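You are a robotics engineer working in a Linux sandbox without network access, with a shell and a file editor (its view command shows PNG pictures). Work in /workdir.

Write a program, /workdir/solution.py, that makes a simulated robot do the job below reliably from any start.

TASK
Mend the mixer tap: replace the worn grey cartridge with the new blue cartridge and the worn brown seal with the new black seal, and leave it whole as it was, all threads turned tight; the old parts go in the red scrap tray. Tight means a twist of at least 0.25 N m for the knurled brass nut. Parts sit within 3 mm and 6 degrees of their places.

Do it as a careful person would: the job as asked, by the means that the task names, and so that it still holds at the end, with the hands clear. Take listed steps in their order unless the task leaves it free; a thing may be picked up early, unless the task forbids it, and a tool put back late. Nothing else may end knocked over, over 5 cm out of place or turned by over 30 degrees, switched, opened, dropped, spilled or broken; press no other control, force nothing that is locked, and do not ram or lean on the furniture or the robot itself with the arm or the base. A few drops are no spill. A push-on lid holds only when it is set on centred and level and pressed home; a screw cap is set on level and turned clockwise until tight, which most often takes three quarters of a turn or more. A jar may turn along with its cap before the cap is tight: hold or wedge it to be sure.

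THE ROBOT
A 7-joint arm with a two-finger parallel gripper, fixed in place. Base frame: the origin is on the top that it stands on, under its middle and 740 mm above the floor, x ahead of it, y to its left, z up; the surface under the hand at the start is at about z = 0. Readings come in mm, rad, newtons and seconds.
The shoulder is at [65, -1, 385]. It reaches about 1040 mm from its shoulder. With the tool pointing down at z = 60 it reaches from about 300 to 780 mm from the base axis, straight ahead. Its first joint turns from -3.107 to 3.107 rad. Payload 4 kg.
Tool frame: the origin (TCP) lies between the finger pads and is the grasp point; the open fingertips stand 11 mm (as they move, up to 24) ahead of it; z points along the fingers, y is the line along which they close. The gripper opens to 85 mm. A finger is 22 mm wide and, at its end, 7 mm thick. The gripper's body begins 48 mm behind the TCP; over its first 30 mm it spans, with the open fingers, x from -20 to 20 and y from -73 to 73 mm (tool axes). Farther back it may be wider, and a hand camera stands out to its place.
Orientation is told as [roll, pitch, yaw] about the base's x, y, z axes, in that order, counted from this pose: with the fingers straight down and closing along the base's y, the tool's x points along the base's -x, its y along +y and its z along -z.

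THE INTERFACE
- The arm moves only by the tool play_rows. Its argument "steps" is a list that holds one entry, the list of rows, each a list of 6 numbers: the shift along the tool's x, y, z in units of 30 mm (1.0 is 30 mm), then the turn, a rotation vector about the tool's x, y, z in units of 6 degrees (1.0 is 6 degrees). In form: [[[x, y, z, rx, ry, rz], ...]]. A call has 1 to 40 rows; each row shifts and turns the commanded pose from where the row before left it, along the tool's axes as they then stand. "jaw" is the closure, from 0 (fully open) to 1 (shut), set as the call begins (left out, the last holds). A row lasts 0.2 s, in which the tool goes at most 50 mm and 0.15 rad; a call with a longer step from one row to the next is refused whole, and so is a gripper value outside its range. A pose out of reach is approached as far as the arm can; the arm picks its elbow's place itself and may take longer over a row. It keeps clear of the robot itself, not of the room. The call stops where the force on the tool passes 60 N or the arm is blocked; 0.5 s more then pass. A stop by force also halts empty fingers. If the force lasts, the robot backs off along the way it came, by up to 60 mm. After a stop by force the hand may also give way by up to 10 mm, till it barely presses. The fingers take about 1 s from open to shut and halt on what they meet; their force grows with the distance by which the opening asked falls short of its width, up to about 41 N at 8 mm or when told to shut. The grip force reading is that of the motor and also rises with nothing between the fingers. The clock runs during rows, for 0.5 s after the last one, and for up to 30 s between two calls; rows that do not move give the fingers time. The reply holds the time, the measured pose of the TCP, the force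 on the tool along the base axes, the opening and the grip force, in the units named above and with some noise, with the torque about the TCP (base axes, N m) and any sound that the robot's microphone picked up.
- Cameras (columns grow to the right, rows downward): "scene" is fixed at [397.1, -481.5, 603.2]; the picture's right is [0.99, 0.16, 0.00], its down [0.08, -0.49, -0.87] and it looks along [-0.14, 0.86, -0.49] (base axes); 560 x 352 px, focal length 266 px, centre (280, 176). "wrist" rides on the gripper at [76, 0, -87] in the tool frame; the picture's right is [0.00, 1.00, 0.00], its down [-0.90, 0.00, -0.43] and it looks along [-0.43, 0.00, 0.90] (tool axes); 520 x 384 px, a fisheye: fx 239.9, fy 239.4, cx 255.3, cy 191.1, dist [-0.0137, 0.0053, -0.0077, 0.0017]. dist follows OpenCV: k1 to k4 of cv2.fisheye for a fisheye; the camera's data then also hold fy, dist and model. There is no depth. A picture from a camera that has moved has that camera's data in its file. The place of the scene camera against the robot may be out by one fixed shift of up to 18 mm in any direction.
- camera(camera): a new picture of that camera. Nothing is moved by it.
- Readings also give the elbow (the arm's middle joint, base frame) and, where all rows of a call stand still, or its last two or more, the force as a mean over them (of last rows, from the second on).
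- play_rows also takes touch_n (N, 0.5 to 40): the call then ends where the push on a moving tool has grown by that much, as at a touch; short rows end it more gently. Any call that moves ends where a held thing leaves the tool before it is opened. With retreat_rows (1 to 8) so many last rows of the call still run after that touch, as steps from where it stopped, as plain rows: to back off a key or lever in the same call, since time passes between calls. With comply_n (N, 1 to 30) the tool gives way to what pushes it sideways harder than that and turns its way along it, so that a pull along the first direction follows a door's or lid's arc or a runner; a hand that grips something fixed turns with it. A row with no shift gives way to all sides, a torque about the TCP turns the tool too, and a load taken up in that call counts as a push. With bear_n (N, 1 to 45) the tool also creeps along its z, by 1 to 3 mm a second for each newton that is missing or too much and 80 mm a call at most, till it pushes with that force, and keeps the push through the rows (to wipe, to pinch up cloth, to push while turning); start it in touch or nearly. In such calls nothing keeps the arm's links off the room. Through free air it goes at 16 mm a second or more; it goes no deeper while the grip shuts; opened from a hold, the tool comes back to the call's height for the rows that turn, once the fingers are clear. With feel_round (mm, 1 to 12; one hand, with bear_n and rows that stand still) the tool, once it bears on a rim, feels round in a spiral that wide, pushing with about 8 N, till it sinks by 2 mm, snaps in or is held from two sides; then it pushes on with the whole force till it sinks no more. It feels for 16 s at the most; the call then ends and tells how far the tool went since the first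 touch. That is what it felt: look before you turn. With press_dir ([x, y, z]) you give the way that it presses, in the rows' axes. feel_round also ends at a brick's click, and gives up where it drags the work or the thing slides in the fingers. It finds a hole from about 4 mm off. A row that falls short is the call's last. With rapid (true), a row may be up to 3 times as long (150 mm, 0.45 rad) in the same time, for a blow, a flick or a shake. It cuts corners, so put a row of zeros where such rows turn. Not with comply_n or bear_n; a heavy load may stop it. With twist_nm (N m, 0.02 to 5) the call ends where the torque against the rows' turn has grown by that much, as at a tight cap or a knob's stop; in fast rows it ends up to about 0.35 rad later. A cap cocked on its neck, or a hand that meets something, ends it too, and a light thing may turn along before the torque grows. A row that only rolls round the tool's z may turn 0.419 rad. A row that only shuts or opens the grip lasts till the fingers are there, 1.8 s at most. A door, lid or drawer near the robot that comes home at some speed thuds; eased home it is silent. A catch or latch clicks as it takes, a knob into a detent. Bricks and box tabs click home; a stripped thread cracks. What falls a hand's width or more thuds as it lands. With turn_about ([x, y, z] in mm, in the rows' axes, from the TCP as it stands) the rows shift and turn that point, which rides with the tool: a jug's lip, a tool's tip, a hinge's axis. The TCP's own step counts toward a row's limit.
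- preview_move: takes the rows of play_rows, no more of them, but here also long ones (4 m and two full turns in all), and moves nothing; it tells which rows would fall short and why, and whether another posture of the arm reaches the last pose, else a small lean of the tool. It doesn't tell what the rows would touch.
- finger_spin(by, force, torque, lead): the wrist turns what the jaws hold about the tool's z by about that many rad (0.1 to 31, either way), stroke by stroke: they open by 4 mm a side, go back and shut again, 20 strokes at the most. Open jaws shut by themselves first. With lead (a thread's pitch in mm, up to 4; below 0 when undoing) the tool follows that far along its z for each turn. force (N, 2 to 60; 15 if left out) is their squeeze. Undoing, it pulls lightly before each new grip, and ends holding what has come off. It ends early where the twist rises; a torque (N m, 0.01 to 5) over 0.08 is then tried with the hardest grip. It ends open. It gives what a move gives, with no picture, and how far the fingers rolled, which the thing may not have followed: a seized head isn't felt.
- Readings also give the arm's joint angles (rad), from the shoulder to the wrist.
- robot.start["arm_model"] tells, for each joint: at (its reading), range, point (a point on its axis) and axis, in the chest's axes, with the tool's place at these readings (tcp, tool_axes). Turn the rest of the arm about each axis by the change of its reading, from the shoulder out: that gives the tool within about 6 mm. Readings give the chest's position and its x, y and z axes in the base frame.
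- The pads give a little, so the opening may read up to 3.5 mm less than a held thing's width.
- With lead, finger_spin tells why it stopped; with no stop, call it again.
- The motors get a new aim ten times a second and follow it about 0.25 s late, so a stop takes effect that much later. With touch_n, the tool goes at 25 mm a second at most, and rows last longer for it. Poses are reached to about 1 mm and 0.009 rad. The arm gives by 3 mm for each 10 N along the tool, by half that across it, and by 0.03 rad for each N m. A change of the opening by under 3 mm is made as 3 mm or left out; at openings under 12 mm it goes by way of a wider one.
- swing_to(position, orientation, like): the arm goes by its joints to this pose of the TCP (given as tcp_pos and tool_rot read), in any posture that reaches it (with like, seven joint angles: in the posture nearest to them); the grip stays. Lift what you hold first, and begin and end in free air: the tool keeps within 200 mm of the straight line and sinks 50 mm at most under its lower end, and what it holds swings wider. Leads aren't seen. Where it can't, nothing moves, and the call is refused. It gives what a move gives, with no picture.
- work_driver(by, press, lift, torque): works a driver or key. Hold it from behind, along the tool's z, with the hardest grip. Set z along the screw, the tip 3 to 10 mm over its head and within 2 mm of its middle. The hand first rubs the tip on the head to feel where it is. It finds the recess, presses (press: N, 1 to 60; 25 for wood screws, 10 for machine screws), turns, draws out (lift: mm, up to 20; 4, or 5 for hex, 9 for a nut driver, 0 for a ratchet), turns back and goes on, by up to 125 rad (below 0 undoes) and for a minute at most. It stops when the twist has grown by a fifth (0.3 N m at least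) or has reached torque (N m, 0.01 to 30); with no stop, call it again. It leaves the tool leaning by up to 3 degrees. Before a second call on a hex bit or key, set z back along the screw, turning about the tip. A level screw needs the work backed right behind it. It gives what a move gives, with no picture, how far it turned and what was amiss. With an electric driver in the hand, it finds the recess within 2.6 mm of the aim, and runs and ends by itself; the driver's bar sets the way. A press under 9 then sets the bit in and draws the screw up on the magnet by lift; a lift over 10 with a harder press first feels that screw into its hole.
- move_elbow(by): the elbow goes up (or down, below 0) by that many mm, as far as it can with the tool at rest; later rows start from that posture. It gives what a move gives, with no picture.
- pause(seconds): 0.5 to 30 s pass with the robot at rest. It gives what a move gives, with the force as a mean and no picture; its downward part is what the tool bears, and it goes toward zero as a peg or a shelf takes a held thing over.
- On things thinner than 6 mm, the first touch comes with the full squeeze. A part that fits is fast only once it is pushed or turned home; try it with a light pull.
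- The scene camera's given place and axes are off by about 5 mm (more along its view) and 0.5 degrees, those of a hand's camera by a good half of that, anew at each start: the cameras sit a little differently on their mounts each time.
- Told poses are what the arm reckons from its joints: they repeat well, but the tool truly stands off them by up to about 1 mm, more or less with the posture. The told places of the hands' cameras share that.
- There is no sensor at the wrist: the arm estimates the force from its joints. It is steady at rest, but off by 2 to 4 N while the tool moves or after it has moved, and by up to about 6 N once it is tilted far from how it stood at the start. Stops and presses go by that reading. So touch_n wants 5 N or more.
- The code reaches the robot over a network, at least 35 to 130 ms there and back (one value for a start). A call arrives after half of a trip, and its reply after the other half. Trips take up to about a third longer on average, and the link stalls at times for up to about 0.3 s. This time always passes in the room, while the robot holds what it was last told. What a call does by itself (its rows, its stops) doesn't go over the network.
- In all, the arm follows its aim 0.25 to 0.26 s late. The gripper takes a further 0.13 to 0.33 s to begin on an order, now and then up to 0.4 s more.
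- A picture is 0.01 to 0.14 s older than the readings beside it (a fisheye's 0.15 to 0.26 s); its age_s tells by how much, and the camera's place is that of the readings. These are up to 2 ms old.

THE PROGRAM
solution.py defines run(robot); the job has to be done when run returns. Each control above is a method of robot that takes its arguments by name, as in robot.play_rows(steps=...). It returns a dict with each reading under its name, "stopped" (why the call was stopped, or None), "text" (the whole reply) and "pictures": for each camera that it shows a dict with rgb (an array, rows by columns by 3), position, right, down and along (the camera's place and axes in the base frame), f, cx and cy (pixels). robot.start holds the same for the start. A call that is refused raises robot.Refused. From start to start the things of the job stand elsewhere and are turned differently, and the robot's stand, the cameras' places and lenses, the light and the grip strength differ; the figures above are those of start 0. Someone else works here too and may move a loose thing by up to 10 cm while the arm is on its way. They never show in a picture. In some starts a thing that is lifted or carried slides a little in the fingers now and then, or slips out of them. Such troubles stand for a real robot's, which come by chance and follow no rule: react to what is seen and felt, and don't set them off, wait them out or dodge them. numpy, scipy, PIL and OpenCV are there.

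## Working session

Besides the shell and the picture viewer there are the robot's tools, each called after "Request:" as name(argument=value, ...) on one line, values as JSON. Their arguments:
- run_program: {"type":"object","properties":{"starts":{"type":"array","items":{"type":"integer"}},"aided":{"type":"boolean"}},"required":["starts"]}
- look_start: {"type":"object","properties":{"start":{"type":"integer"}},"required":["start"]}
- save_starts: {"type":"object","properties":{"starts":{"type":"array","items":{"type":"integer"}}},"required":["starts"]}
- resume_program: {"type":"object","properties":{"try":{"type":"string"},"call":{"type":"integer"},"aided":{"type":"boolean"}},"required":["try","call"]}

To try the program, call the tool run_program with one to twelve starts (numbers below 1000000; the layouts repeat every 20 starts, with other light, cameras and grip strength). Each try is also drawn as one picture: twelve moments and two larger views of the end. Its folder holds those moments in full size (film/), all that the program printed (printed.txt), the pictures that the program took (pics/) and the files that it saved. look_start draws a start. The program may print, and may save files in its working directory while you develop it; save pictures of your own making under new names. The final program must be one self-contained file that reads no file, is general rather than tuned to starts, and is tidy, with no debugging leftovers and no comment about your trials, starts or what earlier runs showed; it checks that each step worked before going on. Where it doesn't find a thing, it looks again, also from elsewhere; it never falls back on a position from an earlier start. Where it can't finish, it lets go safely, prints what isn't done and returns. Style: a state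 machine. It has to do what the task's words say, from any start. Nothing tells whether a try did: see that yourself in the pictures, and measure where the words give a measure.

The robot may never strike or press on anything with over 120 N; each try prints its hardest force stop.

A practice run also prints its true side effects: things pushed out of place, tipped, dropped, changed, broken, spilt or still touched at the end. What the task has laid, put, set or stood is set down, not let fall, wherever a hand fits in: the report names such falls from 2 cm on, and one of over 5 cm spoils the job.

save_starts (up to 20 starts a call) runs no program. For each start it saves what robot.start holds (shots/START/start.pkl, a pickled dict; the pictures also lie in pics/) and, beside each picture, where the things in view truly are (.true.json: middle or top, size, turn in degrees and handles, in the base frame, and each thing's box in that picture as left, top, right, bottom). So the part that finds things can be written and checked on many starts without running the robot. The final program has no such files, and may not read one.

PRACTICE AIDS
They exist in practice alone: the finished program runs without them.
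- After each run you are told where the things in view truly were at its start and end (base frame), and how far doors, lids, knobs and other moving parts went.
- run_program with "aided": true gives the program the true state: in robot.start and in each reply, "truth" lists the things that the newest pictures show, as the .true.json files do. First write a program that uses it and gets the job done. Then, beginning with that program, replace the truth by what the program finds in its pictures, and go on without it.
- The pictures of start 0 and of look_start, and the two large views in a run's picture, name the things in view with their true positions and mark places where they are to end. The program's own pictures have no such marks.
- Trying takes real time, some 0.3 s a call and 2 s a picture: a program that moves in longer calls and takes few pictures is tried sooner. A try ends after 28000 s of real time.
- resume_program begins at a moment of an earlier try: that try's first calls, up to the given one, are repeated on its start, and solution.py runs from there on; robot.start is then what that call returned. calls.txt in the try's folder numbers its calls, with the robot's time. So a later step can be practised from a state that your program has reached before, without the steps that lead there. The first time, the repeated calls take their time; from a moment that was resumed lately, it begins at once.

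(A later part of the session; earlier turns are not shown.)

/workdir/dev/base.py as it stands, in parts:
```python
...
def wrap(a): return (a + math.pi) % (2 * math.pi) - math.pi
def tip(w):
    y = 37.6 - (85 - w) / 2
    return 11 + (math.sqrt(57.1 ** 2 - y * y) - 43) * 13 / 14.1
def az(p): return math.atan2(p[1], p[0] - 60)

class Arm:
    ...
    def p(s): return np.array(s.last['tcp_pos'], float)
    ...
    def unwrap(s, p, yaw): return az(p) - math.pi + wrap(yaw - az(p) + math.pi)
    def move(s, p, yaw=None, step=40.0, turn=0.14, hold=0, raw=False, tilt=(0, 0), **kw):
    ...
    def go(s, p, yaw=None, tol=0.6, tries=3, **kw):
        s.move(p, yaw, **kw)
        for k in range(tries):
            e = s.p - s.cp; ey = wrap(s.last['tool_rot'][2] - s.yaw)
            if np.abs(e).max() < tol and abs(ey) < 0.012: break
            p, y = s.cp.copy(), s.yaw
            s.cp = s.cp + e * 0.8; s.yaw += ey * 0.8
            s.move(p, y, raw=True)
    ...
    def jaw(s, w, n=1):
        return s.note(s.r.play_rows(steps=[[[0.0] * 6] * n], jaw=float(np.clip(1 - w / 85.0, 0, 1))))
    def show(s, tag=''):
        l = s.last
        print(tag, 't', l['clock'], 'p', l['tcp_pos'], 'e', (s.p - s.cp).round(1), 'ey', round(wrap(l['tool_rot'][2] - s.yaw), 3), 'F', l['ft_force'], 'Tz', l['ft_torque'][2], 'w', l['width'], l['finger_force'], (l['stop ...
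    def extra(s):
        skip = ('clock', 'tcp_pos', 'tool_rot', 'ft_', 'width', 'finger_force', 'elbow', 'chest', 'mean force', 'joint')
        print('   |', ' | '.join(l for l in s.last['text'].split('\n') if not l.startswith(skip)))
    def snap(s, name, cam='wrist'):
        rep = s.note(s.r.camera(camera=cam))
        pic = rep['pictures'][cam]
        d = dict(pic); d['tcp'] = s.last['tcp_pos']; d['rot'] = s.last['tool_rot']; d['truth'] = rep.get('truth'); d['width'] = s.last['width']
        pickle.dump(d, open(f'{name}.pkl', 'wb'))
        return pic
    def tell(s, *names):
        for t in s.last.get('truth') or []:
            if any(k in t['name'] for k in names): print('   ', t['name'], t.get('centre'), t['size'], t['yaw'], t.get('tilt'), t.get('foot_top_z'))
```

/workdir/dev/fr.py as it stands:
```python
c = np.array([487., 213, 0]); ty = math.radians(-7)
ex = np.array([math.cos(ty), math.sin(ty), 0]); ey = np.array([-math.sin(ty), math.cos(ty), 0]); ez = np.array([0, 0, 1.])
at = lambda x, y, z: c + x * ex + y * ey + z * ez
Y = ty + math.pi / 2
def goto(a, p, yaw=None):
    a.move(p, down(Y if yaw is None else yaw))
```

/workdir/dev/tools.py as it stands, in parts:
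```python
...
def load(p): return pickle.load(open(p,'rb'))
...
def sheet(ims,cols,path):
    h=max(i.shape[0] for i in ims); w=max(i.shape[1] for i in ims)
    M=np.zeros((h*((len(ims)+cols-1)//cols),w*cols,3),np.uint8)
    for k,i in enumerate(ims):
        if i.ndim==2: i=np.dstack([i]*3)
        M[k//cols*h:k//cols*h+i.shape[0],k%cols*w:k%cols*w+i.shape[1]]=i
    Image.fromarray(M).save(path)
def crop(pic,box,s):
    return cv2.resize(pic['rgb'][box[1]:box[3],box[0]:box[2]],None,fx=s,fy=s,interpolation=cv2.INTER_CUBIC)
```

Request:
resume_program(try="008_start3", call=223, aided=true)

```text
start 3: the program ran to its end; ended at 428 s after 105 calls; force stops 0; side effects: none; picture: runs/010_start3/film.png
truly, at the start (base frame, mm): new blue cartridge middle [314.0, 263.0, 40.0], turned -15.0 degrees; new black seal middle [258.0, 278.0, 8.0], turned -15.0 degrees; chrome shroud middle [487.0, 213.0, 87.0], turned -7.0 degrees; mixer handle middle [483.0, 182.0, 119.0], turned -7.0 degrees; red scrap tray top [673.0, 171.0, 4.0], turned -7.0 degrees; tap leaflet middle [513.0, 449.0, 133.0], turned 0.0 degrees; spares tray middle [285.0, 271.0, 8.0], turned -15.0 degrees; red scrap tray middle [673.0, 171.0, 8.0], turned -7.0 degrees
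truly, at the end (base frame, mm): new blue cartridge middle [487.0, 213.0, 89.0], turned -7.0 degrees; new black seal middle [256.0, 277.0, 8.0], turned -17.0 degrees; pressure ring middle [543.0, -57.0, 4.0], turned -7.0 degrees; chrome shroud middle [516.0, 38.0, 19.0], turned -7.0 degrees; mixer handle middle [592.0, -3.0, 13.0], turned -5.0 degrees; knurled brass nut middle [433.0, 29.0, 16.0], turned -6.0 degrees; worn grey cartridge middle [643.0, 172.0, 40.0], turned -6.0 degrees; worn brown seal middle [703.0, 165.0, 8.0], turned -6.0 degrees; red scrap tray top [673.0, 171.0, 4.0], turned -7.0 degrees; spares tray middle [286.0, 270.0, 8.0], turned -15.0 degrees; tap leaflet middle [513.0, 449.0, 133.0], turned 0.0 degrees; basin mixer box middle [30.0, 528.0, 30.0], turned -4.0 degrees; red scrap tray middle [673.0, 171.0, 8.0], turned -7.0 degrees
31 w 31.3 0.8 -> 30.5 0.1 z0 28.5 rose 20.1 [259.0, 277.0, 8.0] 0 None
31 w 31.3 1.2 -> 30.8 0.0 z0 28.1 rose 20.4 [259.0, 277.0, 8.0] 0 None
30 w 30.5 1.1 -> 29.7 0.1 z0 28.7 rose 20.0 [259.0, 277.0, 8.0] 0 None
30 w 30.5 1.0 -> 29.7 0.1 z0 28.4 rose 20.5 [259.0, 277.0, 8.0] 0 None
29 w 29.7 1.3 -> 28.4 0.0 z0 29.0 rose 20.3 [259.0, 278.0, 8.0] 0 None
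28 w 28.1 1.3 -> 28.1 1.4 z0 28.8 rose 20.5 [259.0, 278.0, 29.0] 0 None
32 w 32.4 0.9 -> 32.4 1.3 z0 28.2 rose 20.7 [258.0, 277.0, 29.0] 0 None
31 w 32.1 1.2 -> 31.6 0.4 z0 28.4 rose 19.7 [258.0, 278.0, 28.0] 0 None
30 w 30.0 1.3 -> 29.7 0.1 z0 28.4 rose 20.6 [256.0, 278.0, 8.0] 0 None
29 w 29.7 0.8 -> 28.9 0.1 z0 28.8 rose 19.4 [257.0, 278.0, 8.0] 0 None
28 w 28.4 1.4 -> 28.4 1.1 z0 28.7 rose 20.0 [257.0, 279.0, 28.0] 0 None
27 w 27.5 1.4 -> 27.5 1.0 z0 28.7 rose 20.1 [256.0, 278.0, 28.0] 0 None
30 w 30.5 0.6 -> 29.7 0.1 z0 28.4 rose 20.0 [256.0, 277.0, 8.0] 0 None
31 w 31.3 0.8 -> 31.3 0.6 z0 28.2 rose 20.2 [256.0, 277.0, 26.0] 0 None
```

```bash
cd /workdir/dev && cat > e9.py <<'EOF'
def run(robot):
    a = Arm(robot)
    cy = math.radians(-15) + math.pi / 2
    z0 = 5.5 + tip(33)
    a.go([258, 278, z0 + 3], cy); a.z(z0 + .5)
    a.jaw(22, 2); a.show('grip')
    a.z(180, step=15); a.show('up'); a.move(at(0, 0, 180), Y); a.go(at(0, 0, 155), Y); a.snap('k0'); a.tell('black')
    for z in (140, 134, 131, 129):
        a.z(z, step=2); a.show('in')
    a.snap('k1'); a.tell('black')
    for z in (127, 124):
        a.z(z, step=2); a.show('in')
    a.snap('k2'); a.tell('black')
    a.jaw(30); a.show('30'); a.snap('k3'); a.tell('black')
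    a.jaw(36); a.show('36'); a.snap('k4'); a.tell('black')
    a.jaw(45); a.z(140); a.snap('k5'); a.tell('black')
EOF
cat base.py fr.py e9.py > ../solution.py
```

```text
(no output)
```

Request:
resume_program(try="008_start3", call=223, aided=true)

```text
start 3: the program ran to its end; ended at 332 s after 22 calls; force stops 0; side effects: none; picture: runs/011_start3/film.png
truly, at the start (base frame, mm): new blue cartridge middle [314.0, 263.0, 40.0], turned -15.0 degrees; new black seal middle [258.0, 278.0, 8.0], turned -15.0 degrees; chrome shroud middle [487.0, 213.0, 87.0], turned -7.0 degrees; mixer handle middle [483.0, 182.0, 119.0], turned -7.0 degrees; red scrap tray top [673.0, 171.0, 4.0], turned -7.0 degrees; tap leaflet middle [513.0, 449.0, 133.0], turned 0.0 degrees; spares tray middle [285.0, 271.0, 8.0], turned -15.0 degrees; red scrap tray middle [673.0, 171.0, 8.0], turned -7.0 degrees
truly, at the end (base frame, mm): new blue cartridge middle [487.0, 213.0, 89.0], turned -7.0 degrees; new black seal middle [487.0, 212.0, 108.0], turned -7.0 degrees; pressure ring middle [543.0, -57.0, 4.0], turned -7.0 degrees; chrome shroud middle [516.0, 38.0, 19.0], turned -7.0 degrees; mixer handle middle [592.0, -3.0, 13.0], turned -5.0 degrees; knurled brass nut middle [433.0, 29.0, 16.0], turned -6.0 degrees; worn grey cartridge middle [643.0, 172.0, 40.0], turned -6.0 degrees; worn brown seal middle [703.0, 165.0, 8.0], turned -6.0 degrees; red scrap tray top [673.0, 171.0, 4.0], turned -7.0 degrees; red scrap tray middle [673.0, 171.0, 8.0], turned -7.0 degrees; tap leaflet middle [513.0, 449.0, 133.0], turned 0.0 degrees; spares tray middle [285.0, 271.0, 8.0], turned -15.0 degrees
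grip t 312.8 p [258.2, 278.0, 29.3] e [0.2 0.  0.4] ey -0.003 F [-0.5, 0.5, 2.1] Tz -0.01 w 23.2 3.4  
up t 315.5 p [258.2, 277.9, 180.3] e [ 0.2 -0.1  0.3] ey -0.003 F [1.1, 0.1, -1.8] Tz -0.21 w 23.2 4.0  
    new black seal [486.0, 213.0, 134.0] [33.0, 33.0, 8.0] -7.0 0 [130.0, 138.0]
in t 321.1 p [486.5, 212.6, 140.4] e [-0.5 -0.4  0.4] ey -0.002 F [0.0, -2.1, -0.2] Tz 0.06 w 32.4 27.1  
in t 322.3 p [486.5, 212.7, 134.0] e [-0.5 -0.3  0. ] ey -0.002 F [1.5, 0.8, 1.0] Tz 0.12 w 32.7 27.9  
in t 323.3 p [486.6, 212.9, 131.3] e [-0.4 -0.1  0.3] ey -0.002 F [1.6, 0.5, -0.5] Tz 0.15 w 32.7 28.2  
in t 324.1 p [486.6, 212.9, 130.4] e [-0.4 -0.1  1.4] ey -0.002 F [0.4, 1.3, 1.9] Tz 0.17 w 32.7 27.7  
    new black seal [487.0, 213.0, 110.0] [33.0, 33.0, 8.0] -7.0 0 [106.0, 114.0]
in t 325.0 p [486.7, 213.0, 130.2] e [-0.3  0.   3.2] ey -0.002 F [0.4, 0.8, 3.2] Tz 0.18 w 32.7 27.8  
in t 326.0 p [487.1, 213.4, 128.8] e [0.1 0.4 4.8] ey -0.002 F [0.4, -0.2, 8.8] Tz 0.18 w 32.7 28.4  
    new black seal [487.0, 213.0, 108.0] [33.0, 33.0, 8.0] -7.0 0 [104.0, 113.0]
30 t 328.5 p [486.9, 213.0, 128.8] e [-0.1  0.   4.8] ey 0.0 F [2.1, 1.5, -0.7] Tz 0.2 w 32.7 9.8  
    new black seal [487.0, 213.0, 108.0] [33.0, 33.0, 8.0] -7.0 0 [104.0, 113.0]
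36 t 329.9 p [487.6, 212.8, 128.7] e [ 0.6 -0.2  4.7] ey 0.0 F [0.1, -0.2, -0.8] Tz 0.09 w 36.5 0.1  
    new black seal [487.0, 212.0, 108.0] [33.0, 33.0, 8.0] -7.0 1 [104.0, 113.0]
    new black seal [487.0, 212.0, 108.0] [33.0, 33.0, 8.0] -7.0 1 [104.0, 113.0]
```

```bash
cd /workdir/dev; python3 -c "
from tools import *
r='../runs/011_start3/'
ims=[crop(load(r+n+'.pkl'),(205,160,305,290),3) for n in ['k%d'%i for i in range(6)]]
sheet(ims,6,'/tmp/b.png')
"
```

```text
(no output)
```

View /tmp/b.png

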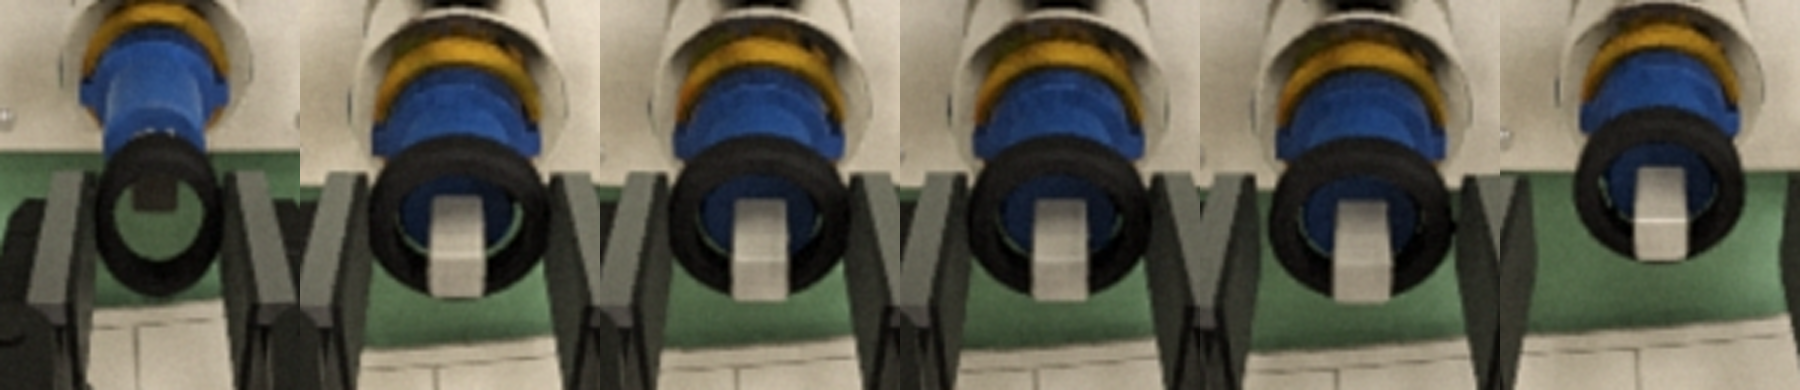

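```bash
cd /workdir/dev && cat > e10.py <<'EOF'
def run(robot):
    a = Arm(robot)
    a.go(at(0, 0, 128.5), Y); a.jaw(0)
    for z in (122, 116, 110, 106, 103, 100, 98):
        a.z(z, step=2); a.show('seal')
    a.z(107); a.jaw(48); a.z(150); a.snap('k0'); a.tell('black')
    a.z(180); a.move([543, -57, 180], Y); a.go([543, -57, 45]); a.go([543, -57, 1.5 + tip(35)]); a.jaw(0); a.show('ring')
    a.z(180, step=15); a.move(at(0, 0, 180), Y); a.go(at(0, 0, 155), Y)
    for z in (134, 130, 126, 120, 116, 113, 111):
        a.z(z, step=2); a.show('ring')
    a.z(116); a.jaw(60); a.z(150); a.snap('k1'); a.tell('ring')
    a.z(180); a.move([433, 29, 180], Y); a.go([433, 29, 60]); a.go([433, 29, 30]); a.jaw(0); a.show('nut')
    a.z(180, step=15); a.move(at(0, 0, 180), Y); a.go(at(0, 0, 160), Y)
    y0 = a.yaw
    a.go(at(0, 0, 160), y0 + math.pi, raw=True)
    for z in (135, 128, 120, 112, 108, 106, 104, 102):
        a.z(z, step=2); a.show('nut')
    a.snap('k2'); a.tell('nut')
    z = 103
    for i in range(12):
        if i: a.jaw(0)
        z -= 0.75; a.move(at(0, 0, z), y0, raw=True, turn=0.15, twist_nm=0.3); a.show(f'turn {i}')
        if a.last['stopped']: a.extra(); break
        z = a.p[2] - 0.5
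        a.jaw(60); a.move(at(0, 0, z), y0 + math.pi, raw=True, turn=0.41)
    a.snap('k3'); a.tell('nut'); print(a.last['tool_rot'])
EOF
cat base.py fr.py e10.py > ../solution.py; tail -1 ../runs/011_start3/calls.txt
```

```text
245 332.0 s camera
```

Request:
resume_program(try="011_start3", call=245, aided=true)

```text
start 3: the program ran to its end; ended at 497 s after 92 calls; force stops 0; side effects: wj tap nut is still touched; picture: runs/012_start3/film.png
truly, at the start (base frame, mm): new blue cartridge middle [314.0, 263.0, 40.0], turned -15.0 degrees; new black seal middle [258.0, 278.0, 8.0], turned -15.0 degrees; chrome shroud middle [487.0, 213.0, 87.0], turned -7.0 degrees; mixer handle middle [483.0, 182.0, 119.0], turned -7.0 degrees; red scrap tray top [673.0, 171.0, 4.0], turned -7.0 degrees; tap leaflet middle [513.0, 449.0, 133.0], turned 0.0 degrees; spares tray middle [285.0, 271.0, 8.0], turned -15.0 degrees; red scrap tray middle [673.0, 171.0, 8.0], turned -7.0 degrees
truly, at the end (base frame, mm): new blue cartridge middle [487.0, 213.0, 89.0], turned -7.0 degrees; chrome shroud middle [516.0, 38.0, 19.0], turned -7.0 degrees; mixer handle middle [592.0, -3.0, 13.0], turned -5.0 degrees; knurled brass nut middle [487.0, 213.0, 85.0], turned 167.0 degrees; worn grey cartridge middle [643.0, 172.0, 40.0], turned -6.0 degrees; worn brown seal middle [703.0, 165.0, 8.0], turned -6.0 degrees; red scrap tray top [673.0, 171.0, 4.0], turned -7.0 degrees; red scrap tray middle [673.0, 171.0, 8.0], turned -7.0 degrees; tap leaflet middle [513.0, 449.0, 133.0], turned 0.0 degrees; spares tray middle [285.0, 271.0, 8.0], turned -15.0 degrees
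2. ] ey 0.005 F [-0.8, -0.7, 2.6] Tz 0.15 w 34.8 27.6  
ring t 368.6 p [487.3, 213.2, 115.0] e [0.3 0.2 4. ] ey 0.005 F [-1.6, -1.3, 6.7] Tz 0.14 w 34.8 27.8  
    pressure ring [487.0, 213.0, 95.0] [35.0, 35.0, 7.0] -10.0 0 [91.0, 98.0]
nut t 380.8 p [433.2, 29.1, 30.2] e [0.2 0.1 0.2] ey -0.006 F [0.2, -1.5, -0.5] Tz 0.21 w 44.8 27.9  
nut t 394.9 p [487.1, 212.8, 135.7] e [ 0.1 -0.2  0.7] ey -0.001 F [0.6, -0.6, -1.8] Tz 0.21 w 44.8 27.4  
nut t 396.3 p [487.1, 212.8, 128.0] e [ 0.1 -0.2  0. ] ey -0.001 F [-1.0, -0.9, -1.7] Tz 0.2 w 44.8 27.3  
nut t 397.7 p [486.8, 212.6, 120.2] e [-0.2 -0.4  0.2] ey -0.001 F [1.4, -1.7, -3.7] Tz 0.08 w 44.8 27.3  
nut t 399.1 p [487.5, 212.8, 112.2] e [ 0.5 -0.2  0.2] ey -0.001 F [-0.4, -0.1, -0.8] Tz 0.15 w 44.8 27.5  
nut t 400.1 p [486.8, 212.4, 107.8] e [-0.2 -0.6 -0.2] ey -0.0 F [-1.5, 0.2, -0.9] Tz 0.14 w 44.8 27.0  
nut t 400.9 p [487.5, 212.9, 107.2] e [ 0.5 -0.1  1.2] ey -0.0 F [-0.8, 0.9, 2.2] Tz 0.13 w 44.8 27.4  
nut t 401.6 p [486.4, 212.8, 105.3] e [-0.6 -0.2  1.3] ey -0.0 F [-2.0, -0.9, 4.1] Tz 0.14 w 44.8 27.0  
nut t 402.4 p [486.4, 212.8, 105.3] e [-0.6 -0.2  3.3] ey -0.0 F [-3.4, -1.6, 8.3] Tz 0.15 w 44.8 28.0  
    knurled brass nut [487.0, 213.0, 91.0] [45.0, 45.0, 32.0] 174.0 0 [75.0, 107.0]
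turn 0 t 407.3 p [486.5, 212.6, 104.6] e [-0.5 -0.4  2.3] ey 0.008 F [-2.2, -3.1, 6.1] Tz 0.17 w 44.8 27.9  
turn 1 t 418.8 p [486.6, 212.4, 102.7] e [-0.4 -0.6 -0.6] ey 0.003 F [-2.1, -1.6, -0.2] Tz -0.04 w 44.8 27.5  
turn 2 t 429.6 p [486.6, 212.2, 101.7] e [-0.4 -0.8  0.2] ey 0.001 F [1.0, -4.8, 0.6] Tz 0.1 w 44.8 27.6  
turn 3 t 442.1 p [486.7, 212.4, 102.3] e [-0.3 -0.6  1.8] ey 0.005 F [-0.3, -3.5, 0.4] Tz -0.02 w 44.8 27.9  
turn 4 t 454.9 p [486.6, 212.2, 103.8] e [-0.4 -0.8  2.8] ey 0.003 F [1.3, -4.1, 0.5] Tz 0.1 w 44.8 28.3  
turn 5 t 465.9 p [486.6, 212.3, 106.1] e [-0.4 -0.7  3.5] ey 0.003 F [1.3, -5.6, 0.2] Tz 0.05 w 44.8 27.5  
turn 6 t 476.9 p [486.6, 212.1, 109.5] e [-0.4 -0.9  4.7] ey 0.001 F [-2.3, -3.1, -0.7] Tz 0.01 w 44.8 27.1  
turn 7 t 489.4 p [486.4, 212.5, 113.2] e [-0.6 -0.5  5. ] ey 0.014 F [-1.0, -1.5, -1.3] Tz 0.28 w 44.8 27.2  
turn 8 t 497.3 p [487.1, 213.5, 119.9] e [0. 0. 0.] ey -0.0 F [1.2, -2.2, -0.4] Tz 0.03 w 42.9 24.6 stopped in row 5: the torque grew by the amou 
   | stopped in row 5: the torque grew by the amount asked; the commanded pose is now the measured one
    knurled brass nut [487.0, 213.0, 85.0] [45.0, 45.0, 32.0] 167.0 0 [69.0, 101.0]
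[0.0, -0.002, -2.073]
```

```bash
cd /workdir/dev; head -22 ../runs/012_start3/printed.txt | cut -c1-130
```

```text
seal t 336.3 p [487.4, 214.0, 127.6] e [0.4 1.  5.6] ey 0.0 F [-1.5, -1.2, 9.0] Tz -0.01 w 32.7 28.3  
seal t 337.5 p [487.0, 214.0, 121.4] e [0.  1.  5.4] ey 0.0 F [-0.9, -3.0, 9.4] Tz 0.05 w 32.7 27.6  
seal t 338.7 p [487.3, 214.3, 114.9] e [0.3 1.3 4.9] ey 0.0 F [0.0, -3.2, 11.4] Tz -0.01 w 32.7 27.7  
seal t 339.6 p [487.3, 214.1, 111.7] e [0.3 1.1 5.7] ey 0.0 F [-1.7, -1.7, 10.8] Tz 0.05 w 32.7 28.2  
seal t 340.6 p [487.3, 213.8, 108.1] e [0.3 0.8 5.1] ey -0.002 F [0.1, -1.4, 11.0] Tz 0.13 w 32.7 28.0  
seal t 341.6 p [487.4, 213.8, 107.7] e [0.4 0.8 7.7] ey -0.002 F [-1.9, -2.6, 15.1] Tz 0.07 w 32.7 27.8  
seal t 342.4 p [487.4, 213.8, 107.6] e [0.4 0.8 9.6] ey -0.002 F [-1.4, -2.2, 18.6] Tz 0.08 w 32.7 27.7  
    new black seal [487.0, 213.0, 87.0] [33.0, 33.0, 8.0] -7.0 0 [83.0, 91.0]
ring t 353.6 p [542.7, -57.2, 23.8] e [-0.3 -0.2 -0.4] ey -0.002 F [0.1, -1.6, 0.3] Tz 0.03 w 34.8 28.1  
ring t 362.7 p [487.3, 212.2, 133.4] e [ 0.3 -0.8 -0.6] ey 0.003 F [1.3, 1.4, -1.2] Tz 0.29 w 34.8 27.7  
ring t 363.7 p [487.5, 212.7, 130.4] e [ 0.5 -0.3  0.4] ey 0.005 F [0.7, 0.9, -0.4] Tz 0.22 w 34.8 27.2  
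ring t 364.7 p [487.6, 212.9, 126.6] e [ 0.6 -0.1  0.6] ey 0.005 F [1.9, 0.3, 1.0] Tz 0.19 w 34.8 28.4  
ring t 365.9 p [487.4, 213.2, 120.7] e [0.4 0.2 0.7] ey 0.005 F [1.5, 1.6, 0.9] Tz 0.14 w 34.8 27.8  
ring t 366.9 p [487.6, 213.3, 116.4] e [0.6 0.3 0.4] ey 0.005 F [0.3, -0.5, -0.8] Tz 0.14 w 34.8 27.6  
ring t 367.8 p [487.3, 213.3, 115.0] e [0.3 0.3 2. ] ey 0.005 F [-0.8, -0.7, 2.6] Tz 0.15 w 34.8 27.6  
ring t 368.6 p [487.3, 213.2, 115.0] e [0.3 0.2 4. ] ey 0.005 F [-1.6, -1.3, 6.7] Tz 0.14 w 34.8 27.8  
    pressure ring [487.0, 213.0, 95.0] [35.0, 35.0, 7.0] -10.0 0 [91.0, 98.0]
nut t 380.8 p [433.2, 29.1, 30.2] e [0.2 0.1 0.2] ey -0.006 F [0.2, -1.5, -0.5] Tz 0.21 w 44.8 27.9  
nut t 394.9 p [487.1, 212.8, 135.7] e [ 0.1 -0.2  0.7] ey -0.001 F [0.6, -0.6, -1.8] Tz 0.21 w 44.8 27.4  
nut t 396.3 p [487.1, 212.8, 128.0] e [ 0.1 -0.2  0. ] ey -0.001 F [-1.0, -0.9, -1.7] Tz 0.2 w 44.8 27.3  
nut t 397.7 p [486.8, 212.6, 120.2] e [-0.2 -0.4  0.2] ey -0.001 F [1.4, -1.7, -3.7] Tz 0.08 w 44.8 27.3  
nut t 399.1 p [487.5, 212.8, 112.2] e [ 0.5 -0.2  0.2] ey -0.001 F [-0.4, -0.1, -0.8] Tz 0.15 w 44.8 27.5  
```

```bash
cd /workdir/dev && cat > e11.py <<'EOF'
def run(robot):
    a = Arm(robot)
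    a.jaw(60); a.go(at(0, 0, 110), Y + math.pi); a.go(at(0, 0, 99), Y + math.pi); y0 = a.yaw
    a.show('open'); a.jaw(0, 2); a.show('grip')
    out = []
    for k in range(14):
        a.move(a.cp, y0 - 0.012 * (k + 1) - max(0, k - 9) * 0.05, raw=True); out.append((round(a.yaw - y0, 3), round(wrap(a.last['tool_rot'][2] - y0), 3), a.last['ft_torque'][2]))
        if 'crack' in a.last['text']: a.extra()
    print(out)
    a.snap('k0'); a.tell('nut')
    a.move(a.cp, a.yaw + 0.03, raw=True); a.show('back')
    a.jaw(70); a.z(180)
    a.move([516, 38, 180], Y); a.go([516, 38, 60]); a.go([516, 38, 29]); a.jaw(0); a.show('shroud')
    a.z(185, step=15); a.move(at(0, 0, 185), Y); a.go(at(0, 0, 160), Y)
    for z in (133, 128, 120, 110, 102, 97, 94, 91):
        a.z(z, step=2); a.show('shroud')
    a.z(97); a.jaw(75); a.z(180); a.snap('k1'); a.tell('shroud')
    hy = math.radians(-5); P = np.array([592, -3, 0]) + 31.3 * np.array([-math.sin(hy), math.cos(hy), 0])
    a.move(P + [0, 0, 180], Y); a.go(P + [0, 0, 60], hy + math.pi / 2); a.go(P + [0, 0, 26]); a.jaw(0); a.show('handle')
    a.z(185, step=15); a.move(at(0, 0, 185), Y); a.go(at(0, 0, 160), Y); a.snap('k2'); a.tell('handle')
    for z in (151, 148, 144, 138, 133, 130, 127, 124):
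        a.z(z, step=2); a.show('handle')
    a.z(131); a.jaw(75); a.z(180); a.snap('k3'); a.tell('handle')
EOF
cat base.py fr.py e11.py > ../solution.py; tail -1 ../runs/012_start3/calls.txt
```

```text
337 497.4 s camera
```

Request:
resume_program(try="012_start3", call=337, aided=true)

```text
start 3: the program ran to its end; ended at 579 s after 72 calls; force stops 0; side effects: none; picture: runs/013_start3/film.png
truly, at the start (base frame, mm): new blue cartridge middle [314.0, 263.0, 40.0], turned -15.0 degrees; new black seal middle [258.0, 278.0, 8.0], turned -15.0 degrees; chrome shroud middle [487.0, 213.0, 87.0], turned -7.0 degrees; mixer handle middle [483.0, 182.0, 119.0], turned -7.0 degrees; red scrap tray top [673.0, 171.0, 4.0], turned -7.0 degrees; tap leaflet middle [513.0, 449.0, 133.0], turned 0.0 degrees; spares tray middle [285.0, 271.0, 8.0], turned -15.0 degrees; red scrap tray middle [673.0, 171.0, 8.0], turned -7.0 degrees
truly, at the end (base frame, mm): chrome shroud middle [486.0, 213.0, 87.0], turned -6.0 degrees; mixer handle middle [483.0, 182.0, 119.0], turned -7.0 degrees; worn grey cartridge middle [643.0, 172.0, 40.0], turned -6.0 degrees; worn brown seal middle [703.0, 165.0, 8.0], turned -6.0 degrees; red scrap tray top [673.0, 171.0, 4.0], turned -7.0 degrees; tap leaflet middle [513.0, 449.0, 133.0], turned 0.0 degrees; red scrap tray middle [673.0, 171.0, 8.0], turned -7.0 degrees; spares tray middle [285.0, 271.0, 8.0], turned -15.0 degrees
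), (-0.108, -0.1, 0.49), (-0.12, -0.11, 0.47), (-0.182, -0.183, 0.36), (-0.244, -0.246, 0.17), (-0.306, -0.304, 0.31), (-0.368, -0.356, 0.57)]
    knurled brass nut [487.0, 213.0, 85.0] [45.0, 45.0, 32.0] 166.0 0 [69.0, 101.0]
back t 517.7 p [486.6, 212.4, 99.3] e [-0.4 -0.6  0.3] ey -0.009 F [-3.7, -3.0, -0.4] Tz -0.18 w 44.0 26.6  
shroud t 529.9 p [515.3, 37.7, 28.5] e [-0.7 -0.3 -0.5] ey -0.002 F [2.6, -0.7, -1.4] Tz 0.1 w 50.8 27.6  
shroud t 539.4 p [487.4, 212.9, 133.2] e [ 0.4 -0.1  0.2] ey 0.003 F [0.5, -2.0, -0.4] Tz 0.18 w 50.8 27.2  
shroud t 540.6 p [487.3, 213.0, 129.3] e [0.3 0.  1.3] ey 0.003 F [1.4, -1.6, -0.9] Tz 0.18 w 50.8 27.8  
shroud t 542.0 p [487.2, 213.0, 120.6] e [0.2 0.  0.6] ey 0.003 F [-1.2, -2.8, -2.2] Tz 0.09 w 50.8 27.5  
shroud t 543.6 p [487.1, 213.0, 115.4] e [0.1 0.  5.4] ey 0.002 F [-2.4, -3.3, 9.8] Tz 0.14 w 50.8 27.1  
shroud t 545.0 p [487.0, 212.2, 103.9] e [ 0.  -0.8  1.9] ey 0.002 F [-0.2, -4.0, 4.0] Tz 0.14 w 50.8 27.5  
shroud t 546.2 p [486.6, 212.1, 99.1] e [-0.4 -0.9  2.1] ey 0.001 F [-0.9, -4.8, 6.1] Tz 0.02 w 50.8 27.2  
shroud t 547.1 p [487.0, 213.0, 96.3] e [0.  0.  2.3] ey 0.001 F [-0.2, -3.7, 5.3] Tz 0.0 w 50.8 27.7  
shroud t 548.1 p [487.1, 213.1, 96.2] e [0.1 0.1 5.2] ey 0.001 F [-1.2, -5.0, 8.6] Tz -0.01 w 50.8 28.1  
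    chrome shroud [486.0, 213.0, 87.0] [51.0, 51.0, 38.0] -6.0 0 [68.0, 106.0]
handle t 560.0 p [594.9, 28.0, 25.2] e [ 0.2 -0.2 -0.8] ey 0.005 F [0.4, -1.0, 0.1] Tz 0.09 w 42.1 28.0  
    mixer handle [483.0, 182.0, 147.0] [42.0, 104.0, 25.0] -7.0 0 [134.0, 160.0]
handle t 568.6 p [487.5, 213.1, 151.6] e [0.5 0.1 0.6] ey 0.001 F [1.3, -0.7, -0.4] Tz 0.13 w 42.1 27.4  
handle t 569.5 p [487.5, 212.8, 148.7] e [ 0.5 -0.2  0.7] ey 0.002 F [2.5, -1.3, -0.2] Tz 0.12 w 42.1 27.6  
handle t 570.5 p [487.2, 213.1, 144.3] e [0.2 0.1 0.3] ey 0.001 F [1.7, -1.1, -0.1] Tz 0.08 w 42.1 27.2  
handle t 571.7 p [487.1, 213.1, 138.7] e [0.1 0.1 0.7] ey 0.001 F [-0.2, -1.4, 0.3] Tz 0.05 w 42.1 28.2  
handle t 572.9 p [487.2, 212.9, 133.2] e [ 0.2 -0.1  0.2] ey 0.001 F [0.8, -1.4, -1.2] Tz 0.06 w 42.1 27.1  
handle t 573.9 p [487.4, 213.3, 132.3] e [0.4 0.3 2.3] ey 0.001 F [-1.1, -1.9, 1.6] Tz 0.06 w 42.1 27.5  
handle t 574.9 p [487.4, 213.3, 132.3] e [0.4 0.3 5.3] ey 0.001 F [-2.9, -2.4, 7.8] Tz 0.07 w 42.1 28.0  
handle t 575.9 p [487.4, 213.4, 132.3] e [0.4 0.4 8.3] ey 0.003 F [-5.0, -3.3, 14.7] Tz 0.08 w 42.1 27.3  
    mixer handle [483.0, 182.0, 119.0] [42.0, 104.0, 25.0] -7.0 2 [104.0, 133.0]
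```

```bash
cd /workdir/dev; head -12 ../runs/013_start3/printed.txt | cut -c1-400
```

```text
open t 503.9 p [487.2, 213.2, 99.4] e [0.2 0.2 0.4] ey -0.007 F [0.7, -1.1, -0.6] Tz 0.17 w 60.5 0.0  
grip t 505.9 p [486.7, 213.2, 99.4] e [-0.3  0.2  0.4] ey -0.005 F [0.8, -0.5, -0.4] Tz -0.01 w 44.3 27.2  
[(-0.012, -0.005, 0.15), (-0.024, -0.012, 0.61), (-0.036, -0.025, 0.51), (-0.048, -0.04, 0.46), (-0.06, -0.051, 0.49), (-0.072, -0.066, 0.41), (-0.084, -0.075, 0.55), (-0.096, -0.091, 0.44), (-0.108, -0.1, 0.49), (-0.12, -0.11, 0.47), (-0.182, -0.183, 0.36), (-0.244, -0.246, 0.17), (-0.306, -0.304, 0.31), (-0.368, -0.356, 0.57)]
    knurled brass nut [487.0, 213.0, 85.0] [45.0, 45.0, 32.0] 166.0 0 [69.0, 101.0]
back t 517.7 p [486.6, 212.4, 99.3] e [-0.4 -0.6  0.3] ey -0.009 F [-3.7, -3.0, -0.4] Tz -0.18 w 44.0 26.6  
shroud t 529.9 p [515.3, 37.7, 28.5] e [-0.7 -0.3 -0.5] ey -0.002 F [2.6, -0.7, -1.4] Tz 0.1 w 50.8 27.6  
shroud t 539.4 p [487.4, 212.9, 133.2] e [ 0.4 -0.1  0.2] ey 0.003 F [0.5, -2.0, -0.4] Tz 0.18 w 50.8 27.2  
shroud t 540.6 p [487.3, 213.0, 129.3] e [0.3 0.  1.3] ey 0.003 F [1.4, -1.6, -0.9] Tz 0.18 w 50.8 27.8  
shroud t 542.0 p [487.2, 213.0, 120.6] e [0.2 0.  0.6] ey 0.003 F [-1.2, -2.8, -2.2] Tz 0.09 w 50.8 27.5  
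shroud t 543.6 p [487.1, 213.0, 115.4] e [0.1 0.  5.4] ey 0.002 F [-2.4, -3.3, 9.8] Tz 0.14 w 50.8 27.1  
shroud t 545.0 p [487.0, 212.2, 103.9] e [ 0.  -0.8  1.9] ey 0.002 F [-0.2, -4.0, 4.0] Tz 0.14 w 50.8 27.5  
shroud t 546.2 p [486.6, 212.1, 99.1] e [-0.4 -0.9  2.1] ey 0.001 F [-0.9, -4.8, 6.1] Tz 0.02 w 50.8 27.2  
```

```bash
cd /workdir/dev && cat > aided1.py <<'EOF'
def run(robot):
    a = Arm(robot); T = a.truth
    S = T['chrome shroud']; c = np.array(S['centre']) * [1, 1, 0]; ty = math.radians(S['yaw']); Y = ty + math.pi / 2
    ex = np.array([math.cos(ty), math.sin(ty), 0]); ey = np.array([-math.sin(ty), math.cos(ty), 0]); ez = np.array([0, 0, 1.])
    at = lambda x, y, z: c + x * ex + y * ey + z * ez
    def snap(n, name=None):
        a.snap(n)
        if name:
            t = [t for t in a.last['truth'] if t['name'] == name]
            if not t: print(n, 'not in view'); return None
            return t[0]
    def rel(t):
        if t is None: return None
        return (a.R.T @ (np.array(t['centre']) - a.p)).round(1).tolist(), t['tilt'], round(math.degrees(wrap(math.radians(t['yaw']) + math.pi / 2 - a.last['tool_rot'][2])))
    def note(tag):
        if a.last['stopped'] and 'row\'s line' not in a.last['stopped']: print('   STOP', tag, a.last['stopped']); 
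        s = [l for l in a.last['text'].split('\n') if not l.startswith(('clock', 'tcp_pos', 'tool_rot', 'ft_', 'width', 'finger_force', 'elbow', 'chest', 'mean force', 'joint', 'stopped'))]
        if s: print('   TEXT', tag, s)
    def carry(name, tag, xy, zs, yaw=None):
        r0 = rel(snap(tag + '_grip', name))
        a.z(185, step=10); note('lift'); r1 = rel(snap(tag + '_up', name))
        if a.last['stopped']: a.z(185)
        a.move([xy[0], xy[1], 185], Y if yaw is None else yaw); note('carry'); a.go([xy[0], xy[1], zs], Y if yaw is None else yaw); note('lower'); r2 = rel(snap(tag + '_over', name))
        print(tag, 't', a.last['clock'], r0, r1, r2, 'w', a.last['width'])
    def take_off(name, tag, z, w, spot, foot):
        a.jaw(w + 20); a.move(at(0, 0, 185), Y); a.go(at(0, 0, 150 if tag != 'handle' else 170), Y); snap(tag + '_tap'); a.z(z); a.go(at(0, 0, z)); a.jaw(0)
        if tag == 'nut':
            y0 = a.yaw
            for i in range(9):
                if i: a.jaw(60); a.move(at(0, 0, z), y0, raw=True, turn=0.41); a.go(at(0, 0, z), y0, raw=True, tries=1); a.jaw(0)
                z += 0.75 * (i < 8); a.move(at(0, 0, z), y0 + math.pi, raw=True, turn=0.3)
            a.move(at(0, 0, z + 8), y0 + math.pi, raw=True, step=3); a.move(at(0, 0, z + 12), y0, raw=True, turn=0.3)
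        carry(name, tag, spot, foot + 20)
        a.z(foot - 10, touch_n=7, step=2); a.z(a.p[2] + 0.3); a.jaw(w + 20); a.z(90 if w > 24 else 110); t = snap(tag + '_parked', name); a.z(185)
    def put_on(name, tag, z, w, seat, push, own=False):
        t = T[name]; P = np.array(t['centre']) * [1, 1, 0]
        a.move(P + [0, 0, 185], Y); a.jaw(w + 20)
        for k in range(2):
            t = snap(f'{tag}_look{k}', name) or t; Q = np.array(t['centre']) * [1, 1, 0]; yaw = math.radians(t['yaw']) + math.pi / 2 if own else Y
            if np.linalg.norm(Q - P) > 3 or t['tilt']: print('   MOVED', tag, k, (Q - P).round(), t['yaw'], t['tilt'])
            P = Q.copy()
            if tag == 'handle': Q = Q + 31.3 * np.array([math.cos(yaw), math.sin(yaw), 0])
            a.move(Q + [0, 0, a.cp[2]], yaw); a.go(Q + [0, 0, 105 if tag == 'cart' else t['foot_top_z'][1] + 50], yaw)
        t = snap(f'{tag}_look2', name) or t
        a.z(z + 4); a.go(Q + [0, 0, z]); a.jaw(0 if tag != 'seal' else 21, 2)
        carry(name, tag + '_on', c, seat + 36 if tag != 'shroud' else 160)
        if tag == 'seal': a.z(138, step=3); a.jaw(0)
        a.z(seat - push, step=3, hold=2); print('   seated', a.p[2] - seat, a.last['ft_force']); note('seat')
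        a.z(a.p[2] - 0.5)
        if tag == 'nut':
            y0 = a.yaw; z = 105
            for i in range(9):
                a.jaw(60); a.move(at(0, 0, z), y0 + math.pi, raw=True, turn=0.41); a.go(at(0, 0, z), y0 + math.pi, raw=True, tries=1); a.jaw(0)
                z -= .75 * (i < 8); a.move(at(0, 0, z - 0.5), y0 + (0 if i < 8 else math.pi - 0.3), raw=True, turn=0.3 if i < 8 else 0.03)
                if i > 6: print('   Tz', a.last['ft_torque'][2]); note('tight')
            a.jaw(65); a.go(at(0, 0, z), y0, raw=True, turn=0.4)
        a.jaw(w + 20); a.z(150 if tag != 'handle' else 175); t = snap(tag + '_done', name); print('   done', t and ((np.array(t['centre']) - c).tolist(), t['yaw'] - S['yaw'], t['tilt'])); a.z(185)
    a.z(max(a.p[2], 340)); a.move(at(0, -60, 340), Y); snap('over0'); a.snap('scene0', 'scene')
    a.move(at(-110, -60, 300)); snap('over1')
    k = 0
    for z, yaws in ((260, (0, 2)), (165, (2, 3, 1, 0))):
        a.move(at(0, 0, z)); 
        for j in yaws:
            y = Y + j * math.pi / 2; tw = a.unwrap(a.cp, y) + math.pi - az(a.cp)
            if abs(tw) > 2.8: y -= math.copysign(abs(tw) - 2.8, tw); tw = math.copysign(2.8, tw)
            a.move(at(0, 0, z), y, turn=0.4); snap(f'cal{k}'); print('cal', k, a.last['joint angles']); k += 1
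    take_off('mixer handle', 'handle', 131, 42, at(150, -170, 0), 25)
    take_off('chrome shroud', 'shroud', 97, 51, at(60, -180, 0), 29)
    take_off('knurled brass nut', 'nut', 99, 45, at(-30, -200, 0), 30)
    take_off('pressure ring', 'ring', 116, 35, at(50, -270, 0), 25)
    take_off('worn brown seal', 'oldseal', 108, 33, at(222, -20, 0), 29)
    take_off('worn grey cartridge', 'oldcart', 112, 23, at(160, -20, 0), 63)
    a.move(at(0, 0, 185)); a.z(140); snap('empty'); a.z(185)
    put_on('new blue cartridge', 'cart', 63, 23, 112, 8, True)
    put_on('new black seal', 'seal', 29.3, 33, 108, 10)
    put_on('pressure ring', 'ring', 25, 35, 116, 5)
    put_on('knurled brass nut', 'nut', 30, 45, 105, 4)
    put_on('chrome shroud', 'shroud', 29, 51, 97, 8)
    put_on('mixer handle', 'handle', 26, 42, 132, 7, True)
    a.z(280); snap('end')
EOF
cat base.py aided1.py > ../solution.py
```

```text
(no output)
```

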